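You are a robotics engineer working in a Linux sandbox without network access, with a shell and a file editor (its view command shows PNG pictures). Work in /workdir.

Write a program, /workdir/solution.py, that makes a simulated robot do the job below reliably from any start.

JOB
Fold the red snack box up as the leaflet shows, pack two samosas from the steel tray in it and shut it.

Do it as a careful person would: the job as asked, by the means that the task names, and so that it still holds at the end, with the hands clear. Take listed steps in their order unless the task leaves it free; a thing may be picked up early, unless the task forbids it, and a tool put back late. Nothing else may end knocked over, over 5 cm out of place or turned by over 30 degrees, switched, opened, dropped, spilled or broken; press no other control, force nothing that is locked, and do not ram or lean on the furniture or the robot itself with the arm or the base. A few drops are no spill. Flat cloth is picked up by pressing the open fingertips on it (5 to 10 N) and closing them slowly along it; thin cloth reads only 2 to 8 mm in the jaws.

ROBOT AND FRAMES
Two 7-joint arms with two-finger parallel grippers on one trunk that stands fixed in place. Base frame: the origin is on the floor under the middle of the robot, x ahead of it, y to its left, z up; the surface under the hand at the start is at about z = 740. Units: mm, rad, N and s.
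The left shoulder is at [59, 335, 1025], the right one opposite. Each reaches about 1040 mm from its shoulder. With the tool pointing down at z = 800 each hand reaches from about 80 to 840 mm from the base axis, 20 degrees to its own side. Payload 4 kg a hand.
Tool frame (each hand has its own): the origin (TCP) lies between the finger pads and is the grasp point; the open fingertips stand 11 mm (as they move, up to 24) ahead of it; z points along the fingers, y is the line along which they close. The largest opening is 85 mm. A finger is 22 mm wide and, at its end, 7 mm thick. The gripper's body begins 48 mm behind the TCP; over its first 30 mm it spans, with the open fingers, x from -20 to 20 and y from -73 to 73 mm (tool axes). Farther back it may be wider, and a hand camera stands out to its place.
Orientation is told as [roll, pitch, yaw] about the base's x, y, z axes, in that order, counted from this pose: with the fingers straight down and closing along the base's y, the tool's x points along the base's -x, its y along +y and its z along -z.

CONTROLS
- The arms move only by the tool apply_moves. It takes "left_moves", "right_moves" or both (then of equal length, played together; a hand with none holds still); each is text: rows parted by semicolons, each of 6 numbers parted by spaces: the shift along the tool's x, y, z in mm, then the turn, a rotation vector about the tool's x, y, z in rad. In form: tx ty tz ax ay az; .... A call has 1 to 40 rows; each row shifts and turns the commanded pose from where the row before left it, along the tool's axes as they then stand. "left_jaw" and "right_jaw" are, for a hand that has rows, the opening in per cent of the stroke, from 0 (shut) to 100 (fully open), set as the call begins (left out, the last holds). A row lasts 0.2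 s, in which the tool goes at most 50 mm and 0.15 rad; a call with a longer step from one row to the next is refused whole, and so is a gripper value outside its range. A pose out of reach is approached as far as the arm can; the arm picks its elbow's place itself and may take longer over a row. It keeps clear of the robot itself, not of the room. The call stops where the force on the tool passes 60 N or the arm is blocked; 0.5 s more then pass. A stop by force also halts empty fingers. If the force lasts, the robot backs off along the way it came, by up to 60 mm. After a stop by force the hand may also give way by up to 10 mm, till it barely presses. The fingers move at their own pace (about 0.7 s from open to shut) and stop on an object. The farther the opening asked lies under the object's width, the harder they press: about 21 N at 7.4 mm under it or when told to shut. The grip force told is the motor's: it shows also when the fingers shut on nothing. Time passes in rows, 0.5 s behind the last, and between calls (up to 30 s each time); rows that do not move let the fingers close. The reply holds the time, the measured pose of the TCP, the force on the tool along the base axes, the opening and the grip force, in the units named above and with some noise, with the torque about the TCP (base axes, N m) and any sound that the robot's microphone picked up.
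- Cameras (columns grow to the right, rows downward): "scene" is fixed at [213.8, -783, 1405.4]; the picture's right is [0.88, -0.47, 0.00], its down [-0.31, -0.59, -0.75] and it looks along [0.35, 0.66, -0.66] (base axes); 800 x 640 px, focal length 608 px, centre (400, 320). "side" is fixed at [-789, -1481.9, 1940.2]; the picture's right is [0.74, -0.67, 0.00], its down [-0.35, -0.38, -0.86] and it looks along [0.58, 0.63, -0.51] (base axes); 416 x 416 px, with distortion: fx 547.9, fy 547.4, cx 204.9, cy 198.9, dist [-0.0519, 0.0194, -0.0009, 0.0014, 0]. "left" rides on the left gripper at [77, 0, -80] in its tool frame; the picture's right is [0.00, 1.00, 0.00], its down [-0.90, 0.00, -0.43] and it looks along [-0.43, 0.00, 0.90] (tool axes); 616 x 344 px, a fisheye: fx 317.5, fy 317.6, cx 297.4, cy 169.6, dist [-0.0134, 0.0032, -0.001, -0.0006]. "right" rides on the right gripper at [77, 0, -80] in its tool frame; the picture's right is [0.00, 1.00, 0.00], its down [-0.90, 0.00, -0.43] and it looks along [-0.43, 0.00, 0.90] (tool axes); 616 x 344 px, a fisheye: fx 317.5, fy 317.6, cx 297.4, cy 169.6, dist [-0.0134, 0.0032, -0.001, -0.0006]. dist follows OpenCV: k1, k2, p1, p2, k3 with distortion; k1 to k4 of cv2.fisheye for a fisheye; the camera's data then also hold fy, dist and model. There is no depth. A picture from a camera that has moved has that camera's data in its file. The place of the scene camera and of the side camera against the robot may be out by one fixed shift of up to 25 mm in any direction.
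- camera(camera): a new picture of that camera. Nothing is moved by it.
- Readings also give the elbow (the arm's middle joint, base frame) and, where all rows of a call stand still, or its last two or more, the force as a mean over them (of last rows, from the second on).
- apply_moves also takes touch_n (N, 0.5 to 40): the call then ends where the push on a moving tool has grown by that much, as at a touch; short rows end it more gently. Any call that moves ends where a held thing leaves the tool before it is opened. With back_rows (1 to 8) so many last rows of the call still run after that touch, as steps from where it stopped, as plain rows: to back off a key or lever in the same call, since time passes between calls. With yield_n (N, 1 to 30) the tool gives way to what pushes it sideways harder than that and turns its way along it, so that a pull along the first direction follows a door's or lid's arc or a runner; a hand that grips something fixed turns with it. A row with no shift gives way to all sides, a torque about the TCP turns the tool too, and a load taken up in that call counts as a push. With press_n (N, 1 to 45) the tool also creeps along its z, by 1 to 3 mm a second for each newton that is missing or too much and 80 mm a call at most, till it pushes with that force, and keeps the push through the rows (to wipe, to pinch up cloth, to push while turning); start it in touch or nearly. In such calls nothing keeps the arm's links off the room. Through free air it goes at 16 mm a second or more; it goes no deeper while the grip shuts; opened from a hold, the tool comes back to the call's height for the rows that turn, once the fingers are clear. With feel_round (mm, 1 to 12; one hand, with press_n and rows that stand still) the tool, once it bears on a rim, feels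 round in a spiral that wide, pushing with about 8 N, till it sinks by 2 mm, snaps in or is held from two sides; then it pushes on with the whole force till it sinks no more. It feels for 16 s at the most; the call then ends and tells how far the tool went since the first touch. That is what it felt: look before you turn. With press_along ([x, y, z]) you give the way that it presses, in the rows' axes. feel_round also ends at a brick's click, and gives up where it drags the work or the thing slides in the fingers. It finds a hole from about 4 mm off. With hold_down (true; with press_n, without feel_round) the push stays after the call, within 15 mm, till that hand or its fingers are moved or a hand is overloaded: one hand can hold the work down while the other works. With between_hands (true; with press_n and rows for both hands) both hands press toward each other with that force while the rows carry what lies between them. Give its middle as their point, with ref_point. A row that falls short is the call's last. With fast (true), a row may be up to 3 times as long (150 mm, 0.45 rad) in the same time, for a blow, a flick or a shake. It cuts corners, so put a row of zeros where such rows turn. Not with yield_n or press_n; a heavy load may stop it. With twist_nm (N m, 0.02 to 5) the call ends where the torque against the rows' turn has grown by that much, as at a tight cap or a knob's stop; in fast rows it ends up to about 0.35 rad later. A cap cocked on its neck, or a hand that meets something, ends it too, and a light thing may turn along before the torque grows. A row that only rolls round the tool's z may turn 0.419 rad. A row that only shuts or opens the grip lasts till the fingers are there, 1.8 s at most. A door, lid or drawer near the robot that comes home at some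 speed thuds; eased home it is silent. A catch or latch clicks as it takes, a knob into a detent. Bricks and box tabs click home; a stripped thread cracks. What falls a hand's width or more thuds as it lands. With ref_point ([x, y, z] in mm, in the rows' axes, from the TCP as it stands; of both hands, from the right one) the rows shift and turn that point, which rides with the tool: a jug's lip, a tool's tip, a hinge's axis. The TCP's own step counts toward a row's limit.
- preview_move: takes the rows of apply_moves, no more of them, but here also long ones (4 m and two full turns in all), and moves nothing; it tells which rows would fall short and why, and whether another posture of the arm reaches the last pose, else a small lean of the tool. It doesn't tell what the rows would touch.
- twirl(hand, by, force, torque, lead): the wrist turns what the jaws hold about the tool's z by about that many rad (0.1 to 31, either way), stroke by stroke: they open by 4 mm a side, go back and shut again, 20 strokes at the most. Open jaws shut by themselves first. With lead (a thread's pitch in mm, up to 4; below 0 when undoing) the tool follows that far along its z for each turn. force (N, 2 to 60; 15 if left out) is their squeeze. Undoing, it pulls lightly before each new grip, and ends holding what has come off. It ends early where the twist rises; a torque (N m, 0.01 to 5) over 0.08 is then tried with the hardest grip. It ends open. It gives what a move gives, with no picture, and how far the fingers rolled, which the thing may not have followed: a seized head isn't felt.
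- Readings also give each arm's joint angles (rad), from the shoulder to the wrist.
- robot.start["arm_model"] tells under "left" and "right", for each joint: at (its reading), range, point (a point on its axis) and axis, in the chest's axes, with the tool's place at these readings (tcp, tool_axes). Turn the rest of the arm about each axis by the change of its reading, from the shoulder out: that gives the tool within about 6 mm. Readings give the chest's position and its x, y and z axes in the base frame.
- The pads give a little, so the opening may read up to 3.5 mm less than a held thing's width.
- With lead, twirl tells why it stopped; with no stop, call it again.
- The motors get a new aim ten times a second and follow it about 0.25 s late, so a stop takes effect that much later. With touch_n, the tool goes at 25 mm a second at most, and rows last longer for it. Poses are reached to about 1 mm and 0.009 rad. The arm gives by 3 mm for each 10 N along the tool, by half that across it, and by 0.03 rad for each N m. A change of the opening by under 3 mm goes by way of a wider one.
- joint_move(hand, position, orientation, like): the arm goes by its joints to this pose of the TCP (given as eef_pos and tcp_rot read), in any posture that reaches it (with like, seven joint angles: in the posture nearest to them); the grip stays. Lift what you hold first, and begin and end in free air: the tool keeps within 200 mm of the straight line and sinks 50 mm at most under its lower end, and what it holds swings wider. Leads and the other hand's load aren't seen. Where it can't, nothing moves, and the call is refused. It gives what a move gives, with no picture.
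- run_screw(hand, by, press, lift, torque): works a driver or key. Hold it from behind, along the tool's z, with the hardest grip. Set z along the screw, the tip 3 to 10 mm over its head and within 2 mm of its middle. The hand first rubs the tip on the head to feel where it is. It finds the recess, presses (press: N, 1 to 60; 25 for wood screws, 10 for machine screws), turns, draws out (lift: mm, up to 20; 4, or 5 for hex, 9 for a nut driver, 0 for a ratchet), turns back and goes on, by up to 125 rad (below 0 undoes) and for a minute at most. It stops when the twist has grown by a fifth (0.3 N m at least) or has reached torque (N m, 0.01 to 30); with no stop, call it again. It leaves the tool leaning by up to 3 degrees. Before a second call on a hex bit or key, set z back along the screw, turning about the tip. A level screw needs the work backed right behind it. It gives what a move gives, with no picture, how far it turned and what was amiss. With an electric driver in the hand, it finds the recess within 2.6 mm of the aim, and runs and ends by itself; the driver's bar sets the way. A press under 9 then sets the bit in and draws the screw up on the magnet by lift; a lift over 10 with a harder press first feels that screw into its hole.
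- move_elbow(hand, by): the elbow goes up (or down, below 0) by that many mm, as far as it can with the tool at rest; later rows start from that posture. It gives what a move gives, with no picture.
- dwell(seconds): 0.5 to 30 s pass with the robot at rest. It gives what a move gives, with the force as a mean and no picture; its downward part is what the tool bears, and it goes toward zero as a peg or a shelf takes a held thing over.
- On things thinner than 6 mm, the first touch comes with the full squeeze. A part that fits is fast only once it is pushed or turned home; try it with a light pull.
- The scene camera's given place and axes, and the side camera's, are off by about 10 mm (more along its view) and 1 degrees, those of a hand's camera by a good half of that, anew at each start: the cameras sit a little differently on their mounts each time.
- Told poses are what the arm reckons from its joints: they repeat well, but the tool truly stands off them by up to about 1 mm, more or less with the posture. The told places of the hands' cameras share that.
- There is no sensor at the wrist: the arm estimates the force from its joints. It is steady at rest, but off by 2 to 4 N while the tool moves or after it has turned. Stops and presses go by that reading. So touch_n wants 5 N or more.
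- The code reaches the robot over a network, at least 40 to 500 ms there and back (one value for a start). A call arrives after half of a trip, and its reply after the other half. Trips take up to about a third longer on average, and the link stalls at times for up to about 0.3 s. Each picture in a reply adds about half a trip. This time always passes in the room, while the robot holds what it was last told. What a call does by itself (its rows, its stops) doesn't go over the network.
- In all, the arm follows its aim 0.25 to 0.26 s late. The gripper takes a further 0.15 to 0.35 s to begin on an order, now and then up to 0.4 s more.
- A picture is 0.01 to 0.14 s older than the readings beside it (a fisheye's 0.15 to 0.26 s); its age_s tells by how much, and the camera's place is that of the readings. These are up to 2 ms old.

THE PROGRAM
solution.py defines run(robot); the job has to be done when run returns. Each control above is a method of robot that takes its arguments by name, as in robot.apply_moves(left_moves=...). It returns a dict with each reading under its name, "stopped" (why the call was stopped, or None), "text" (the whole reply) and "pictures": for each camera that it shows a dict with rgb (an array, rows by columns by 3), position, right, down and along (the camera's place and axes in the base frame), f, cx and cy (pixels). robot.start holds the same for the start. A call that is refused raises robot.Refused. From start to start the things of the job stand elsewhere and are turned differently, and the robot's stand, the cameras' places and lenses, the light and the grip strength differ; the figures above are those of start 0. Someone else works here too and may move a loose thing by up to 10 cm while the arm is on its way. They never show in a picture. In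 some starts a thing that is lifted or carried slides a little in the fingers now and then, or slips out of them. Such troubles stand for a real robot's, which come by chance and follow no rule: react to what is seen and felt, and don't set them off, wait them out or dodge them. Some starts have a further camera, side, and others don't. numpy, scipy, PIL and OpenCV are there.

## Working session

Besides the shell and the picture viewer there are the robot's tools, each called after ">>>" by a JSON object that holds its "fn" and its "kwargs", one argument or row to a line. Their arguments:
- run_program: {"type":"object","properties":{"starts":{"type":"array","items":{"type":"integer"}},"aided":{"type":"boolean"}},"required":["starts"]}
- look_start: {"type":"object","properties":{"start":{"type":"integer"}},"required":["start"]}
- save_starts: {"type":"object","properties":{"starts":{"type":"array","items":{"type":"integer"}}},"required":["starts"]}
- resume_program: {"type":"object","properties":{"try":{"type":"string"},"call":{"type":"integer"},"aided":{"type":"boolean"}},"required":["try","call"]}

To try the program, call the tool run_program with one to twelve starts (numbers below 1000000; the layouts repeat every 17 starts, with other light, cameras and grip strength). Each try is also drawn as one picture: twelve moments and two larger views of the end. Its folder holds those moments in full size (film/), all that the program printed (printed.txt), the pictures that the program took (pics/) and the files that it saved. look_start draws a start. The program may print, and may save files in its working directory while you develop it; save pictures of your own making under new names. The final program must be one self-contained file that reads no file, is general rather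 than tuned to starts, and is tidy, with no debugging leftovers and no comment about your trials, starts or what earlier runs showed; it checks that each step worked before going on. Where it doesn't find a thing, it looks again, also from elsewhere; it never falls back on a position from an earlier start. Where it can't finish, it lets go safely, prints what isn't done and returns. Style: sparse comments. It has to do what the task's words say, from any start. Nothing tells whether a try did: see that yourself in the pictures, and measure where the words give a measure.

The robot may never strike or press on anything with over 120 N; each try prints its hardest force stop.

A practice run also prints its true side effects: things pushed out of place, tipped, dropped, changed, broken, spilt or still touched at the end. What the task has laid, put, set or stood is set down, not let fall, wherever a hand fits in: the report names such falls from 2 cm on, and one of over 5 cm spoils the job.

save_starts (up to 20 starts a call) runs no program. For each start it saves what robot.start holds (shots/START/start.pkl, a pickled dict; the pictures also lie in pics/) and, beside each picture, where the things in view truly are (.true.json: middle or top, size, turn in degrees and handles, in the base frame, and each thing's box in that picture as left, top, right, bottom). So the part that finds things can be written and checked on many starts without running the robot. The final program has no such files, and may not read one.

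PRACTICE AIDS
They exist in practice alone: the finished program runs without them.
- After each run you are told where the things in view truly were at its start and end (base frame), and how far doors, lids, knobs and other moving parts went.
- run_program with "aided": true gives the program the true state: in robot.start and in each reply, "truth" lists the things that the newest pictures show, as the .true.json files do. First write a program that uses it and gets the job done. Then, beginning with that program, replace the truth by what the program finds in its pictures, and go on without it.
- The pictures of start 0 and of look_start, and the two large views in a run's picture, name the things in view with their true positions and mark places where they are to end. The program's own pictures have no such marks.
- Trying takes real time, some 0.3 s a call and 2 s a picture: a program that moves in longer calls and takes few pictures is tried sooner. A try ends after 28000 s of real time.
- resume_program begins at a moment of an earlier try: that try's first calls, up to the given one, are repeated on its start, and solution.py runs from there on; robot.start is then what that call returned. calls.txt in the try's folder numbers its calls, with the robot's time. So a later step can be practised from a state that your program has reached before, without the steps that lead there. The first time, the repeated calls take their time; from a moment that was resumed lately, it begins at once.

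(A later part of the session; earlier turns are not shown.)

```bash
cd /workdir && cat src/f_job.py; cat mk.py; cat dev/sub.py
```

```text
# ---------------------------------------------------------------- the whole job

PARK = {LEFT: (380, 380, 1050), RIGHT: (380, -480, 1050)}
SURVEY = {RIGHT: (((0, -130), 250, 100), ((50, -80), 250, 180), ((0, -40), 250, 260), ((0, -100), 130, 180)),
          LEFT: (((0, 0), 250, 100), ((50, 40), 250, 180), ((0, 60), 250, 250), ((0, 100), 130, 180))}
FLAT = np.r_[40, 40, 10, np.full(len(STATE) - 3, 0.05)]
LONG_FIT = (20, 20, 12, 8, 5, 4, 4, 4)
MIDDLE = -80


def parked(hand):
    return np.array(PARK[hand], float), rz(180) @ DOWN


def find_blank(views):
    middle = Box(np.r_[450, -150, np.zeros(len(STATE) - 2)])
    return search_box(views, middle, np.array((252, 300)), range(-66, 67, 6))


def survey(rig):
    """Finds the flat blank and calibrates the cameras on it. Returns the hands' views."""
    views = [View(camera, rig.robot.start['pictures'][camera], rig.reading) for camera in rig.mounts]
    for hand in HANDS:
        rig.straighten(hand, parked(hand))
    for _ in range(3):
        rig.wait(0.5)
        scenes = [rig.view('scene')]
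        rig.box = find_blank(views + scenes)[0]
        views = []
        for hand, spots in SURVEY.items():
            for point, height, yaw in spots:
                rig.travel(hand, rig.viewpoint(hand, point, height, yaw - rig.box['turn']), jaw=OPEN)
                rig.wait(0.5)
                views.append(rig.view(hand))
            scenes.append(rig.view('scene'))
            rig.travel(hand, parked(hand))
        fit = max((Fit(views, box, FLAT, rig.mounts, True, LONG_FIT) for box in find_blank(views)), key=Fit.score)
        if min(Fit([view], fit.box, FLAT / 100, fit.mounts, spans=(4,)).support()[0] for view in views) > 0.6:
            break
        views = views[-3:]
    else:
        raise Failed('the flat box was not found')
    seen = search_box(scenes, fit.box, np.array((90, 90)), [fit.box['turn']])[0]
    mounts = dict(fit.mounts, scene=np.r_[(fit.box.origin - seen.origin) @ scenes[0].told, 0, 0, 0])
    scene = Fit(scenes, fit.box, FLAT / 1000, mounts, True, LONG_FIT)
    rig.box, rig.mounts = fit.box, scene.mounts
    if scene.support()[0] < 0.6:
        del rig.mounts['scene']
    return [view.mount(rig.mounts[view.camera]) for view in views]


def free_table(box, views):
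    """A function that tells, for places of the blank, how far it stays from all but bare table."""
    cell = 4
    area = table_grid(box.origin[:2], (480, 640), cell)
    free = np.uint8(box.cast(box.origin + (0, 0, 1e5), area.reshape(-1, 3))[1].reshape(area.shape[:2]) >= 0)
    free = cv2.dilate(free, np.ones((5, 5), np.uint8))
    for view in views:
        wood = np.uint8((view.sample(bare_wood(view), area - (0, 0, CARD)) > 0.5) & ~view.hidden(area))
        free |= cv2.morphologyEx(wood, cv2.MORPH_OPEN, np.ones((3, 3), np.uint8))
    free = cv2.morphologyEx(free, cv2.MORPH_CLOSE, np.ones((2, 2), np.uint8))
    edge = np.argmax(free.mean(0) > 0.25)
    free[:, max(edge - 8, 0):edge + 2] = 1  # the table's near edge needs less room than things do
    space = cell * cv2.distanceTransform(np.pad(free, 1), cv2.DIST_L2, 5)[1:-1, 1:-1]
    rim = np.vstack([panel.marks[::4, :2] for panel in PANELS.values()])

    def clearance(places):
        c, s = unit(places[:, 2:])
        x = places[:, :1] + c * rim[:, 0] - s * rim[:, 1] - area[0, 0, 0]
        y = places[:, 1:2] + s * rim[:, 0] + c * rim[:, 1] - area[0, 0, 1]
        return space[np.clip(y / cell + 0.5, 0, space.shape[0] - 1).astype(int),
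                     np.clip(x / cell + 0.5, 0, space.shape[1] - 1).astype(int)].min(1)

    return clearance


def pushed(box, pushes):
    """Places of the blank after pushes, each a shift across its length and a turn about its middle."""
    shift, turn = pushes.T
    middle = box.world((0, MIDDLE, 0))[:2, None] + shift * unit(box['turn'] + turn / 2)
    return np.r_[middle - MIDDLE * unit(box['turn'] + turn + 90), [box['turn'] + turn]].T


def best_push(box, clearance):
    """The push over free table that lays the blank best for both arms; zero if it lies well."""
    pushes = np.stack(np.meshgrid(np.arange(-220, 221, 4), np.arange(-44, 45, 2)), -1).reshape(-1, 2)
    places, effort = pushed(box, pushes), np.abs(pushes) @ (1, 4)
    x, _, turn = places.T
    cost = (((x - 435 + 1.8 * turn) / 22) ** 2 + ((turn + 6) / 9) ** 2
            + (np.maximum(40 - clearance(places), 0) / 9) ** 2 + 1.5 * (effort > 0) + effort / 400)
    least = min(12, clearance(box.values[None, :3])[0] - 4)
    return next(push for push in pushes[np.argsort(cost)]
                if clearance(pushed(box, np.linspace((0, 0), push, 12))).min() >= least)


def push_blank(rig, push):
    """Each hand sets its shut fingers on the table beside the blank and pushes at the edge."""
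    edges = {LEFT: (SIDE_U + WALL, 50), RIGHT: (WING_U + 41, -240)}
    sides = {hand: 1 if push[0] < push[1] * DEG * (v - MIDDLE) else -1 for hand, (_, v) in edges.items()}
    rows = int(max(np.abs(push) @ (1, 3) / 8, 6))
    boxes = [Box(np.r_[p, rig.box.values[3:]]) for p in pushed(rig.box, np.linspace((0, 0), push, rows))]

    def at(hand, slant, box, h=-1.5, clear=0):
        s, (u, v) = sides[hand], edges[hand]
        R = box.axes @ attitude(90, -s * slant) @ DOWN
        return box.world(((u + clear) * s, v, h)) - R @ (0, 7 * s, 24.2), R

    slants = {hand: rig.easiest(hand, (8, 15, 25, 35), lambda k: [at(hand, k, boxes[i]) for i in (0, -1)])
              for hand in HANDS}
    for hand in HANDS:
        rig.travel(hand, at(hand, slants[hand], boxes[0], 130, -40), jaw=0)
    if rig.look() > 4:
        return
    for hand, slant in slants.items():
        rig.move(hand, at(hand, slant, boxes[0], 60, 5), at(hand, slant, boxes[0], 8, 5), at(hand, slant, boxes[0], clear=5))
    rig.play({hand: [at(hand, slant, box) for box in boxes] + [
        at(hand, slant, boxes[-1], *up) for up in ((-1.5, 0), (0, 3), (10, 4), (50, 0), (90, -10))]
        for hand, slant in slants.items()})
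    rig.box = boxes[-1]
    for hand in HANDS:
        rig.home(hand)
    rig.look()


def make_room(rig, views):
    clearance = free_table(rig.box, views)
    for _ in range(3):
        push = best_push(rig.box, clearance)
        if not push.any():
            break
        push_blank(rig, push)
    for hand in HANDS:
        rig.home(hand)


def samosas_seen(rig, centre, half=400, cell=2.5):
    rig.wait(0.5)
    return find_samosas(rig.view(LEFT), centre, half, cell)


def corners(rig, samosa):
    middle, angle = samosa
    return rig.box.local([np.r_[middle + (2 * SAMOSA - 2) * unit(angle + k), TABLE] for k in (0, 120, 240)])[:, :2]


def packed(rig, samosa):
    """It lies in the box, clear of where the wings and the flap come down."""
    u, v = corners(rig, samosa).T
    return np.abs(u).max() < 82 and v.min() > -86 and v.max() < 72


def look_in_box(rig):
    rig.travel(LEFT, rig.viewpoint(LEFT, (-30, 30), 170), jaw=OPEN)
    return [s for s in samosas_seen(rig, rig.box.origin[:2], 130, 1.5) if np.abs(corners(rig, s).mean(0)).max() < 95]


def find_loose_samosa(rig):
    for point in ((0, 300), (-120, 420), (120, 420), (-150, 100), (150, 100)):
        rig.travel(LEFT, rig.viewpoint(LEFT, point, 230), jaw=OPEN)
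        for samosa in samosas_seen(rig, rig.box.world((*point, 0))[:2]):
            if not packed(rig, samosa):
                return samosa
    raise Failed('no further samosa was found')


def samosa_grip(rig, samosa, others, height):
    """A pose with one pad at a tip and the other at the side opposite, the fingers clear of other things."""
    def cost(angle):
        fingers = np.array([samosa[0] + r * unit(angle) for r in (52, -35)])
        clear = [np.linalg.norm(fingers - middle, axis=1).min() - 45 for middle, _ in others]
        u, v = np.abs(rig.box.local(np.c_[fingers, (0, 0)])[:, :2]).T
        clear += list(np.abs(np.maximum(u - SIDE_U, v - EAR_V)) - 25)
        return abs(angle % 180 - 90) / 30 - min(min(clear), 18)

    angle = min(samosa[1] + np.array((0, 120, 240)), key=cost)
    return np.r_[samosa[0] + (SAMOSA / 2 - 1) * unit(angle), TABLE + height], rz(angle % 180 + 90) @ DOWN


def pick_samosa(rig, samosa):
    """Looks from close by till the samosa is seen at rest, and grips it. True if it is held."""
    others = []
    for _ in range(4):
        rig.travel(LEFT, samosa_grip(rig, samosa, others, 120), jaw=76)
        before, seen = samosa[0], samosas_seen(rig, samosa[0], 180, 1)
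        if not seen:
            return False
        samosa, *others = sorted(seen, key=lambda s: np.linalg.norm(s[0] - before))
        if np.linalg.norm(samosa[0] - before) < 6:
            rig.travel(LEFT, samosa_grip(rig, samosa, others, 70))
            if rig.move(LEFT, samosa_grip(rig, samosa, others, 26), step=5, touch_n=8):
                return False
            rig.jaw(LEFT, 50, 6)
            rig.shift(LEFT, (0, 0, 30), step=10)
            return rig.opening(LEFT) > 51
    return False


def place_samosa(rig, place):
    """Carries the samosa low over the table, over the front wall, and sets it down."""
    slant = rig.easiest(LEFT, (0, -10, -20), lambda k: [rig.at((*place, 26), attitude(180, k), (0, 0, 0))])

    def over(*point):
        return rig.at(point, attitude(180, slant), (0, 0, 0))

    u, v, _ = rig.box.local(rig.aim[LEFT][0])
    way = [over(u, 190, 58), over(u, 150, 90)] if v > 190 else [rig.shifted(LEFT, (0, 0, 34))]
    try:
        rig.move(LEFT, *way, over(*place, 90), step=25)
        if rig.opening(LEFT) > 51 and not rig.move(LEFT, over(*place, 45), step=5, touch_n=12):
            rig.move(LEFT, over(*place, 25), step=3, touch_n=8)
    except Blocked:
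        rig.shift(LEFT, (0, 0, 25 - rig.box.local(rig.aim[LEFT][0])[2]), step=3, touch_n=8)
    rig.jaw(LEFT, 68)


def pack_samosas(rig, extra):
    for _ in range(6):
        inside = look_in_box(rig)
        good = [corners(rig, s).mean(0) for s in inside if packed(rig, s)]
        rig.packed = len(good)
        if rig.packed >= 2:
            break
        samosa = next((s for s in inside if not packed(rig, s)), None) or find_loose_samosa(rig)
        if pick_samosa(rig, samosa):
            places = [(38, -6), (-38, -6)]
            place_samosa(rig, max(places, key=lambda p: min([np.linalg.norm(g - p) for g in good], default=0)))
        rig.shift(LEFT, (0, 0, 80), step=20)
    rig.home(LEFT)
    rig.look()


def bent(name, angle):
    return lambda rig: rig.box[name] > angle


def front_rolled(rig):
    return rig.box['front'] > 30 and rig.box['top'] + rig.box['inner'] > 45


def lid_shut(rig):
    return rig.box['back'] > 80 and rig.box['back'] + rig.box['lid'] > 175


PLAN = [('raise a side', fold_side, (s,), bent(('side', s), 72)) for s in (-1, 1)]
PLAN += [('turn an ear in', fold_ear, (s, e), bent(('ear', s, e), 70 if e > 0 else 82)) for e in (-1, 1) for s in (1, -1)]
PLAN += [('roll the front wall', fold_front, (), front_rolled),
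         ('lock the front wall', lock_front, (), lambda rig: rig.locked),
         ('raise the back wall', fold_back, (), bent('back', 33))]
PLAN += [('bend a wing', roll_wing, (s,), bent(('wing', s), 52)) for s in (1, -1)]
PLAN += [('crease a wing', pinch_wing, (s,), bent(('wing', s), 86)) for s in (-1, 1)]
PLAN += [('bend the flap', roll_flap, (), bent('flap', 40)),
         ('pack two samosas', pack_samosas, (), lambda rig: rig.packed >= 2),
         ('shut the lid', shut_lid, (), lid_shut)]


def retreat(rig):
    """Lets go of everything and takes both hands clear."""
    for hand in sorted(HANDS, key=lambda h: h == rig.holder):
        if hand != rig.holder:
            rig.sync(hand)
            rig.jaw(hand, min(OPEN, rig.opening(hand) + 20))
            rig.move(hand, (rig.aim[hand][0] - 50 * rig.aim[hand][1][:, 2], rig.aim[hand][1]), step=10)
        rig.home(hand)


def perform(rig, what, step, args, done):
    for extra in (0, 3, 6):
        try:
            if not done(rig):
                step(rig, *args, extra)
        except Blocked:
            retreat(rig)
            rig.look()
        if done(rig):
            return
    raise Failed('could not ' + what)


def run(robot):
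    rig = Rig(robot)
    steps = list(PLAN)
    try:
        make_room(rig, survey(rig))
        while steps:
            perform(rig, *steps[0])
            steps.pop(0)
        print('The box is folded, holds two samosas and is shut.')
    except (Failed, Blocked, robot.Refused) as trouble:
        if rig.box is not None:
            with suppress(Blocked, robot.Refused):
                retreat(rig)
        print('Stopped: %s. Not done: %s.' % (trouble, ', '.join(step[0] for step in steps)))
#!/usr/bin/env python3
"""mk.py final | mk.py [last] | mk.py RUN STEP [last]  (prints the call to resume from)"""
import sys,glob,base64,re,py_compile
src=''.join(open(f).read() for f in sorted(glob.glob('/workdir/src/*.py')))
a=sys.argv[1:]
if a!=['final']:
    saved,first,call=None,0,0
    if len(a)>=2:
        run=sorted(glob.glob('/workdir/runs/%s*'%a[0]),key=len)[0]; first=int(a[1]); a=a[2:]
        saved=base64.b64encode(open(run+'/state%02d.pkl'%first,'rb').read()).decode()
        call=int(re.search(r'STEP %d call (\d+)'%first,open(run+'/log.txt').read())[1]); print('resume',run.split('/')[-1],call)
    src+=open('/workdir/dev/debug.py').read()+'SAVED,FIRST,LAST,CALL=%r,%d,%d,%d\n'%(saved,first,int(a[0]) if a else 99,call)
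open('/workdir/solution.py','w').write(src); py_compile.compile('/workdir/solution.py',doraise=True)
def sub(f,a,b,n=1):
    f='/workdir/'+f; s=open(f).read(); assert s.count(a)==n,(f,a,s.count(a)); open(f,'w').write(s.replace(a,b))
def cut(f,a,b,new):
    f='/workdir/'+f; s=open(f).read(); i=s.index(a); j=s.index(b,i) if b else len(s); open(f,'w').write(s[:i]+new+s[j:])
```

```bash
cd /workdir && cat dev/debug.py; cat dev/dry.py; ls dev runs | head -100
```

```text
# ================= dev only
import pickle as _pk, base64 as _b64, traceback as _tb
np.set_printoptions(precision=1, suppress=True, linewidth=200)
_TN={'left side':('side',1),'right side':('side',-1),'left front ear':('ear',1,1),'right front ear':('ear',-1,1),'left back ear':('ear',1,-1),'right back ear':('ear',-1,-1),'front wall':'front','wall top':'top','inner wall':'inner','back wall':'back','lid':'lid','left lid wing':('wing',1),'right lid wing':('wing',-1),'lid flap':'flap'}
_SH=dict(zip(_TN.values(),'Sf Sn Eff Efn Ebf Ebn F T I B Lid Wf Wn Tk'.split()))
_GEO={'back wall':(0,-91.6),'front wall':(0,91.6),'left side':(96.5,0),'right side':(-96.5,0)}
class _G: n=0; truth={}; other=[]; views=[]; log=None; looks=0; rig=None; pose=None
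def _out(*a):
    _G.log.write(' '.join(map(str,a))+'\n'); _G.log.flush()
def _take(r):
    if 'truth' not in r: return
    T={t['name'][14:]:t for t in r['truth'] if t['name'].startswith('red snack')}
    _G.other=[t for t in r['truth'] if not t['name'].startswith('red snack')]
    for k,t in T.items():
        if k in _TN: _G.truth[_TN[k]]=t['now']
    if '' in T:
        A=np.array([(0,0)]+[_GEO[k] for k in _GEO if k in T],float); P=np.array([T['']['centre'][:2]]+[T[k]['pivot'][:2] for k in _GEO if k in T],float)
        a=A-A.mean(0);p=P-P.mean(0)
        th=np.arctan2((a[:,0]*p[:,1]-a[:,1]*p[:,0]).sum(),(a*p).sum())/DEG if len(A)>2 else T['']['yaw']%360-180
        _G.pose=np.r_[P.mean(0)-rz(th)[:2,:2]@A.mean(0),th]; _G.tilt=T['']['tilt']
class _Proxy:
    def __init__(s,r): s.r=r; s.start=r.start; s.Refused=r.Refused; _take(r.start)
    def __getattr__(s,k):
        def f(**kw):
            _G.n+=1; old=dict(_G.truth); r=getattr(s.r,k)(**kw); _take(r); g=_G.rig
            msg=[l[:160] for l in r['text'].split('\n') if not l.startswith(('t:','left_','right_','chest','left joints','right joints','taken','stops so far')) and 'as much as was asked' not in l]
            if k!='camera' and g.box is not None:
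                h=LEFT if 'left_moves' in kw or kw.get('hand')==LEFT else RIGHT if 'right_moves' in kw or kw.get('hand')==RIGHT else _G.hand
                _G.hand=h; p,R=tool_pose(r,h); fr=_tb.extract_stack(); who=[x for x in fr if x.name not in ('f','play','move','shift','jaw','travel','wait','note','<lambda>')][-1]
                ch=' '.join('%s=%.0f'%(_SH[q],v) for q,v in _G.truth.items() if abs(v-old.get(q,0))>0.7)
                d='' if _G.pose is None else 'box%s%s'%(np.r_[g.box.local(np.r_[_G.pose[:2],0])[:2],_G.pose[2]-g.box['turn']],' tilt%s'%_G.tilt if _G.tilt else '')
                _out('  #%d %s:%d %s%s F%s o%.0f'%(_G.n,who.name,who.lineno,h[0],g.box.local(p+R@(0,0,tip_length(r[h+'_opening']))).round(),(np.array(r[h+'_contact_force'])@g.box.axes).round(),r[h+'_opening']),ch,d,*msg,k if k=='joint_move' else '')
            elif msg: _out('  #%d'%_G.n,*msg)
            return r
        return f
_G.hand=RIGHT
def _report(rig,tag):
    b=rig.box; s='LOOK #%d %s'%(_G.n,tag)
    if _G.pose is not None: s+=' err%s'%(b.values[:3]-_G.pose)
    s+=' '+' '.join('%s=%.0f%s'%(_SH[k],b[k],'(%.0f)'%_G.truth[k] if k in _G.truth and abs(_G.truth[k]-b[k])>2.5 else '') for k in _SH if abs(b[k])>3 or abs(_G.truth.get(k,0))>3)
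    if rig.fit: s+=' sup %.2f/%d'%rig.fit.support()
    _out(s)
_view=Rig.view
def _v(s,c):
    v=_view(s,c); _G.views.append((c,v.picture,{k:x for k,x in s.reading.items() if k not in('pictures','truth','arm_model')})); return v
Rig.view=_v
def _dump(rig,**kw):
    _pk.dump(dict(views=_G.views,mounts=rig.mounts,box=rig.box.values,truth=dict(_G.truth),pose=_G.pose,other=_G.other,**kw),open('look%03d.pkl'%_G.n,'wb')); _G.views=[]
_look=Rig.look
def _l(s,expected=None,others=(),**kw):
    before=s.box.values
    try: return _look(s,expected,others,**kw)
    finally: _dump(s,before=before,expected=expected,others=others); _report(s,'*' if expected else '')
Rig.look=_l
_survey=survey
def survey(rig):
    try: return _survey(rig)
    finally: _dump(rig); _report(rig,'survey %s'%rig.box.values[:3]); _out(rig.mounts)
_handy=best_push
def best_push(box,c):
    p=_handy(box,c); q=pushed(box,p[None]); _out('PLACE',box.values[:3],p,q[0],c(np.r_[box.values[None,:3],q])); return p
_seen=samosas_seen
def samosas_seen(rig,*a,**k):
    r=_seen(rig,*a,**k); _dump(rig,args=a)
    _out('SAMOSAS #%d'%_G.n,[(p,q) for p,q in r],'true',[(np.array(t['centre'])+np.r_[8.6*unit(t['yaw']-90),0],(t['yaw']+90)%120,t['tilt']) for t in _G.other if t['name']=='samosa']); return r
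_retreat=retreat
def retreat(rig):
    _out('RETREAT',_tb.format_exc().strip().split('\n')[-1]); print('retreat at',_G.n); _retreat(rig)
_perform=perform
def perform(rig,*e):
    k=[i for i,x in enumerate(PLAN) if x[1:3]==e[1:3]][0]
    if k<FIRST: return
    if k>LAST: return
    _pk.dump({q:(v.values if q=='box' else v) for q,v in vars(rig).items() if q not in('robot','fit','reading')},open('state%02d.pkl'%k,'wb'))
    _out('STEP %d call %d %s %s t=%.0f'%(k,_G.n,e[1].__name__,e[2],rig.reading['t']),'J',*[(np.array(rig.reading[h+'_joint angles'])/DEG).round() for h in HANDS])
    step=e[1]
    def wrapped(*a):
        if a[-1]: _out('RETRY',k); print('retry',step.__name__,a[1:])
        return step(*a)
    _perform(rig,e[0],wrapped,*e[2:])
_init=Rig.__init__
def _i(s,robot):
    if 'left_eef_pos' not in robot.start: robot.start=robot.dwell(seconds=0.5)
    _init(s,robot); _G.rig=s
    if SAVED:
        vars(s).update(_pk.loads(_b64.b64decode(SAVED))); s.box=Box(s.box)
Rig.__init__=_i
_run=run
def run(robot):
    global survey,make_room
    _G.log=open('log.txt','w'); _G.n=CALL; p=_Proxy(robot); _G.rig=type('x',(),dict(box=None))
    if SAVED: survey=make_room=lambda *a:None
    _run(p); _out('END',_G.n,{_SH[k]:v for k,v in _G.truth.items()})
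exec(open('/workdir/dev/vt.py').read())
exec(open('/workdir/src/d_rig.py').read()); exec(open('/workdir/src/e_steps.py').read())
class Dry(Rig):
    def __init__(s,x,y,t):
        s.box=flat(x,y,t); s.holder=s.held=None; s.locked={}; s.clicks=0; s.log=[]; s.tag='home'; s.o={LEFT:85,RIGHT:85}
        s.aim={h:s.viewpoint(h,(50,130 if h==LEFT else -170),200) for h in HANDS}
    def measured(s,h): return s.aim[h]
    def wait(s,t): pass
    def straighten(s,*a): pass
    def look(s,e=None,o=()): s.box=s.box.changed(e or {}); return 0
    def play(s,paths,**o):
        s.clicks=2
        for h,path in paths.items():
            if h+'_jaw' in o: s.o[h]=o[h+'_jaw']*.85
            if 'touch_n' in o: path=[p for p in path if s.box.local(p[0]+24.2*p[1][:,2])[2]>4]
            oth=LEFT if h==RIGHT else RIGHT
            B=hand_spheres(s.aim[oth],s.o[oth]) if s.full else None
            for p in path:
                s.log.append((s.tag,h,room(h,p),gap(hand_spheres(p,s.o[h]),B) if s.full else 0,posture(h,p) if s.full else None,s.box.local(p[0]+24.2*p[1][:,2])))
            s.aim[h]=path[-1]
        return o.get('touch_n')==5
STEPS=[(fold_side,-1),(fold_side,1),(fold_ear,1,-1),(fold_ear,-1,-1),(fold_ear,1,1),(fold_ear,-1,1),(fold_front,),(lock_front,),(fold_back,),(roll_wing,1),(roll_wing,-1),(pinch_wing,-1),(pinch_wing,1),(roll_flap,),(shut_lid,)]
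def dry(x,y,t,full=True):
    r=Dry(x,y,t); r.full=full
    for f,*a in STEPS:
        r.tag=f.__name__+''.join('+' if k>0 else '-' for k in a); f(r,*a,0)
    return r
def worst(r,n=3):
    W={}
    for tag,h,rm,*_ in r.log: W[tag+h[0].upper()]=min(W.get(tag+h[0].upper(),999),rm)
    return ' '.join('%s %d'%(k,v) for k,v in sorted(W.items(),key=lambda k:k[1])[:n] if v<0)
dev:
base.py
cam.py
debug.py
dry.py
geo0.py
kin.py
lk.py
m.py
poses.npy
relook.py
sheet.py
steps.py
sub.py
t1.py
t2.py
t3.py
t4.py
t5.py
t6.py
t7.py
vt.py

runs:
002_start12
003_start12
004_start12
005_start12
006_start14
007_start14
008_start14
009_start14
010_start14
011_start14
012_start14
013_start14
014_start14
015_start14
016_start14
017_start14
018_start14
019_start14
020_start14
021_start14
022_start14
023_start14
024_start14
025_start14
026_start14
027_start14
028_start14
029_start14
030_start14
031_start14
032_start14
033_start14
034_start14
035_start14
036_start14
037_start14
038_start14
039_start14
040_start14
041_start14
042_start14
043_start14
044_start14
045_start14
046_start14
047_start14
048_start14
049_start14
050_start14
051_start14
052_start14
053_start14
054_start14
054_start7
055_start9
056_start14
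057_start1
057_start13
057_start9
```

View /workdir/start0/pics/000_scene.png

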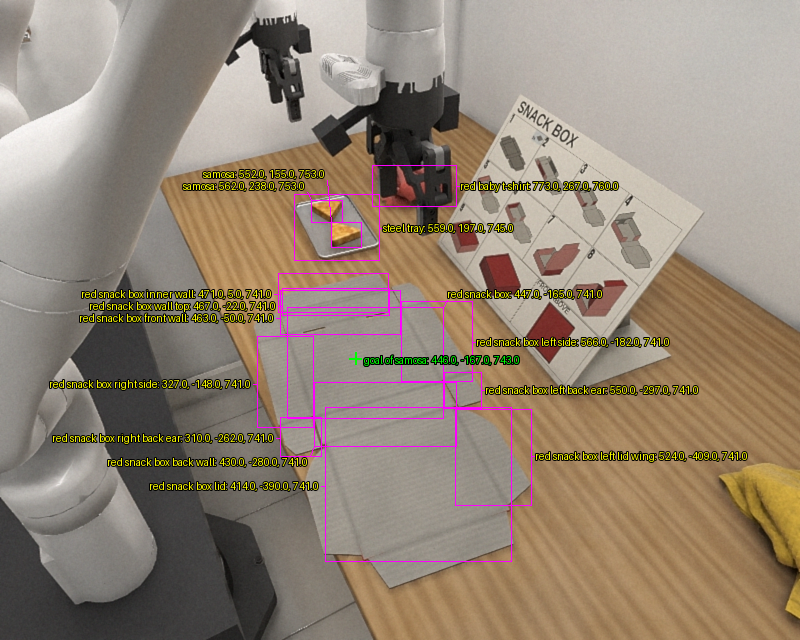

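```bash
cd /workdir && awk '/STEP 8 /,/STEP 9 /' runs/056_start14/log.txt | cut -c1-220; echo; awk '/STEP 8 /,/STEP 9 /' runs/057_start1/log.txt | cut -c1-220 | head -40
```

```text
STEP 8 call 261 fold_back () t=487 J [ 35.  28.   6.  90.  -4.  62. -28.] [ -7.  26. -32.  98.  15.  61. -29.]
  #262 fold_back:815 l[-0. 89. 92.] F[-1. -0.  2.] o40  box[-0.3  0.5 -0.1] 
  #263 fold_back:816 r[   1. -384.   84.] F[-1.  2.  2.] o0  box[-0.1  0.4 -0. ] 
  #264 fold_back:817 l[-0. 89. 23.] F[-2. -0.  1.] o40  box[-0.3  0.5 -0.1] 
  #265 fold_back:818 l[-0. 89. 22.] F[-3.  0.  1.] o9 I=88 box[-0.1 -0.3  0. ] 
  #266 fold_back:819 l[ 1. 92. 22.] F[-1. -1.  2.] o9 B=-2 Lid=-1 box[ 0.3  1.1 -0.3] tilt8 
  #267 fold_back:820 r[  -0. -343.   12.] F[-2. -2. -0.] o0  box[ 0.1  0.9 -0.2] tilt8 
  #268 fold_back:821 l[ 0. 88. 22.] F[-1. -1.  0.] o9 Lid=5 box[ 0.1 -0.3  0. ] 
  #269 fold_back:822 l[ 0. 88. 24.] F[-1. -1.  0.] o34 Lid=4 T=91 box[0.2 0.7 0. ] tilt1 
  #270 fold_back:823 l[ 1. 89. 93.] F[-0. -1.  0.] o34  box[0.2 1.2 0.3] tilt1 
  #271 hold:609 l[  0. -15.  90.] F[-1. -1. -0.] o0 B=4 box[0.3 1.7 0.2] tilt1 
  #272 hold:610 l[  0. -15.  15.] F[ 0. -1. -0.] o0  box[0.3 2.7 0.2] tilt1 
  #273 hold:611 l[  1. -15.   4.] F[-1.  1.  2.] o0 B=5 Lid=4 box[0.7 3.1 0.3] 
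  #274 hold:617 l[  1. -15.   3.] F[-1.  3. 35.] o0  box[0.7 2.7 0.2] 
  #275 fold_back:825 r[  -1. -183.  191.] F[-0. -4.  0.] o0 B=38 Lid=37 Tk=2 box[0.7 2.7 0.2] 
  #276 fold_back:826 r[  -2. -152.   13.] F[-2. -0. -0.] o0 B=22 Lid=50 box[0.9 2.7 0. ] 
  #277 fold_back:830 r[  -1. -105.   50.] F[ -5. -19.  34.] o0 B=71 Lid=63 box[0.9 3.3 0.2] 
  #278 fold_back:832 r[  -0. -104.   50.] F[ -3. -13.  28.] o0 B=72 Lid=61 box[1.3 4.  0.3] 
  #279 fold_back:833 r[  -1. -270.   43.] F[ 2.  2. -0.] o0 B=28 Lid=37 Tk=-1 box[1.3 4.  0.3] 
  #280 fold_back:834 r[  49. -280.  320.] F[-1. -3. -3.] o0  box[1.3 4.  0.3] 
  #281 home:598 r[  49. -171.  316.] F[ 1. -3. -2.] o0  box[1.3 4.  0.3] 
  #282 look:631 r[  49. -171.  316.] F[ 1. -2. -2.] o0  box[1.3 3.8 0.3] 
LOOK #285 * err[ 1.3 -0.5 -0.1] Sf=90 Sn=90 Eff=90 Efn=90 Ebf=92(89) Ebn=88 F=118(89) T=89 I=98(89) B=28 Lid=37 sup 0.84/343
RETRY 8
  #286 fold_back:829 r[  -1. -177.    9.] F[ 1.  0. -1.] o0  box[-0.9  0.5  0.1] 
  #287 fold_back:830 r[   1. -100.   43.] F[-0. -5.  9.] o0 Ebf=90 B=90 Lid=39 Ebn=90 box[-0.9  0.3  0.2] 
  #288 fold_back:832 r[   1. -100.   43.] F[ 0. -6.  8.] o0  box[-0.9  0.5  0.1] 
  #289 fold_back:833 r[   0. -270.   43.] F[-1.  2. -1.] o0 B=46 Lid=41 Ebn=88 box[-0.9  0.3  0.2] 
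  #290 fold_back:834 r[  50. -281.  319.] F[ 0.  1. -1.] o0  box[-0.9  0.3  0.2] 
  #291 home:598 r[  50. -171.  315.] F[-1. -2. -1.] o0  box[-0.9  0.3  0.2] 
  #292 look:631 r[  50. -171.  315.] F[-0. -2. -1.] o0  box[-0.9  0.3  0.2] 
LOOK #295 * err[-0.2  0.8  0.1] Sf=89 Sn=91 Eff=90 Efn=90 Ebf=91 Ebn=88 F=120(89) T=89 I=98(89) B=47 Lid=40 sup 0.81/283
STEP 9 call 295 roll_wing (1,) t=558 J [ 19.  48. -23. 108. -26.  12.  -8.] [-11.  21. -38.  80.  12.  84. -26.]

STEP 8 call 226 fold_back () t=533 J [ 20.  41. -32.  73.  22.  72. -51.] [-20.  26. -34.  99.  16.  60. -21.]
  #227 fold_back:819 l[-1. 88. 92.] F[-0.  2. -1.] o40  box[-0.1  0.9  0.7] 
  #228 fold_back:820 r[  -1. -384.   85.] F[-1.  1.  2.] o0  box[-0.1  0.8  0.7] 
  #229 fold_back:821 l[ 1. 88. 25.] F[-2.  1.  0.] o40  box[-0.1  0.9  0.7] 
  #230 fold_back:822 l[ 1. 89. 22.] F[-2.  2.  0.] o10 I=92 box[-0.7 -0.4  0.4] 
  #231 fold_back:823 l[ 1. 92. 23.] F[-1. -0. -1.] o10 B=-2 Lid=-1 box[-1.5  0.8  0.1] tilt8 
  #232 fold_back:824 r[  -1. -343.   12.] F[-1. -0.  3.] o0  box[-1.1  0.8  0.1] tilt8 
  #233 fold_back:825 l[ 1. 88. 23.] F[ 0.  2. -0.] o10 Lid=5 box[-1.  -0.4  0.3] 
  #234 fold_back:826 l[ 1. 88. 24.] F[-1.  1. -1.] o33 T=87 box[-1.   0.6  0.3] tilt1 
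  #235 fold_back:827 l[ 1. 88. 95.] F[-0.  1. -1.] o33  box[-1.1  1.1  0.1] tilt1 
  #236 hold:610 l[  1. -15.  66.] F[-1. -1.  0.] o0 B=4 box[-1.2  2.   0.1] tilt1 
  #237 hold:611 l[ -0. -15.  16.] F[-2.  2. -1.] o0  box[-1.2  2.6  0.2] tilt1 
  #238 hold:612 l[ -0. -15.   4.] F[ 2. -1.  2.] o0  box[-1.2  3.   0.1] 
  #239 hold:618 l[ -0. -15.   3.] F[-3.  4. 36.] o0  box[-0.6  2.7  0.2] 
  #240 fold_back:829 r[   0. -155.  193.] F[0. 2. 2.] o0 B=33 Lid=52 Tk=2 box[-0.6  2.7  0.2] 
  #241 fold_back:830 r[  -0. -156.  192.] F[-1.  1.  2.] o0 B=36 Lid=48 box[-0.6  2.7  0.2] 
  #242 fold_back:831 r[   0. -245.   27.] F[ -2. -15.  14.] o0 B=0 Lid=39 box[-0.4  2.7  0.2] 
  #243 fold_back:835 r[   3. -241.   24.] F[ 0.  1. -0.] o0 B=9 Lid=23 box[ 3.4 27.5 -0.4] stopped in row 1 (left hand): the force on the tool passed its limit at 60 N (the readings are from after the stop); the commande
RETREAT <run_path>.Blocked: stopped in row 1 (left hand): the force on the tool passed its limit at 60 N (the readings are from after the stop); the commanded pose is now the measured one
  #244 retreat:1223 r[   4. -243.   25.] F[-0.  1.  0.] o20 B=10 box[ 3.7 26.9 -0.4] 
  #245 retreat:1224 r[   2. -272.   66.] F[-1.  1.  2.] o20 Lid=21 box[ 3.7 26.9 -0.4] 
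  #246 home:599 r[  51. -170.  179.] F[-3. -2.  3.] o20 B=5 Lid=77 box[ 3.8 27.3 -0.1] 
  #247 let_go:623 l[  6. -19.  93.] F[3. 0. 1.] o0  box[ 3.8 27.3 -0.1] 
  #248 home:599 l[ 50. 132. 176.] F[2. 0. 0.] o0  box[ 3.6 27.3  0.1] 
  #249 look:632 l[ 50. 132. 175.] F[2. 1. 0.] o0  box[ 3.6 27.4  0.3] 
LOOK #251  err[ 0.2  1.9 -0.6] Sf=90 Sn=90 Eff=90 Efn=90 Ebf=89 Ebn=91 F=89 T=85 I=95 B=0(5) Lid=0(77) sup 0.49/256
RETRY 8
  #252 fold_back:819 l[-1. 88. 91.] F[ 2. -0.  1.] o40  box[ 0.1 -1.5  0.7] 
  #253 fold_back:820 r[  -0. -384.   81.] F[1. 1. 3.] o0 B=10 Lid=38 box[-4.7 26.7  0.8] 
  #254 fold_back:821 l[ 2. 84. 46.] F[ 1. -0.  4.] o40 B=9 T=94 I=86 Lid=37 box[-4.7 26.9  0.6] stopped in row 2 (left hand): the force on the tool passed its limit at 60 N (the readings are from after the stop); the com
RETREAT <run_path>.Blocked: stopped in row 2 (left hand): the force on the tool passed its limit at 60 N (the readings are from after the stop); the commanded pose is now the measured one
  #255 retreat:1223 l[ 3. 85. 48.] F[ 1. -1. -0.] o60  box[-4.3 37.8  0.5] 
  #256 retreat:1224 l[ 2. 84. 99.] F[2. 1. 0.] o60  box[-4.3 37.8  0.5] 
  #257 home:599 l[ 52. 131. 179.] F[ 1. -0.  1.] o60  box[-4.4 37.8  0.4] 
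  #258 retreat:1223 r[  -0. -384.   82.] F[-0.  2.  3.] o20  box[-4.4 37.8  0.4] 
  #259 retreat:1224 r[  -0. -414.  123.] F[-1.  1.  3.] o20  box[-4.4 37.8  0.4] 
  #260 home:599 r[  50. -169.  176.] F[-1.  2.  1.] o20  box[-4.4 37.8  0.5] 
  #261 look:632 r[  50. -169.  176.] F[0. 2. 1.] o20  box[-4.4 37.8  0.5] 
LOOK #263  err[ 1.3  1.5 -0.5] Sf=89 Sn=90 Eff=90 Efn=90 Ebf=88 Ebn=90 F=89 T=85(94) I=95(86) B=1(9) Lid=1(37) sup 0.50/269
RETRY 8
```

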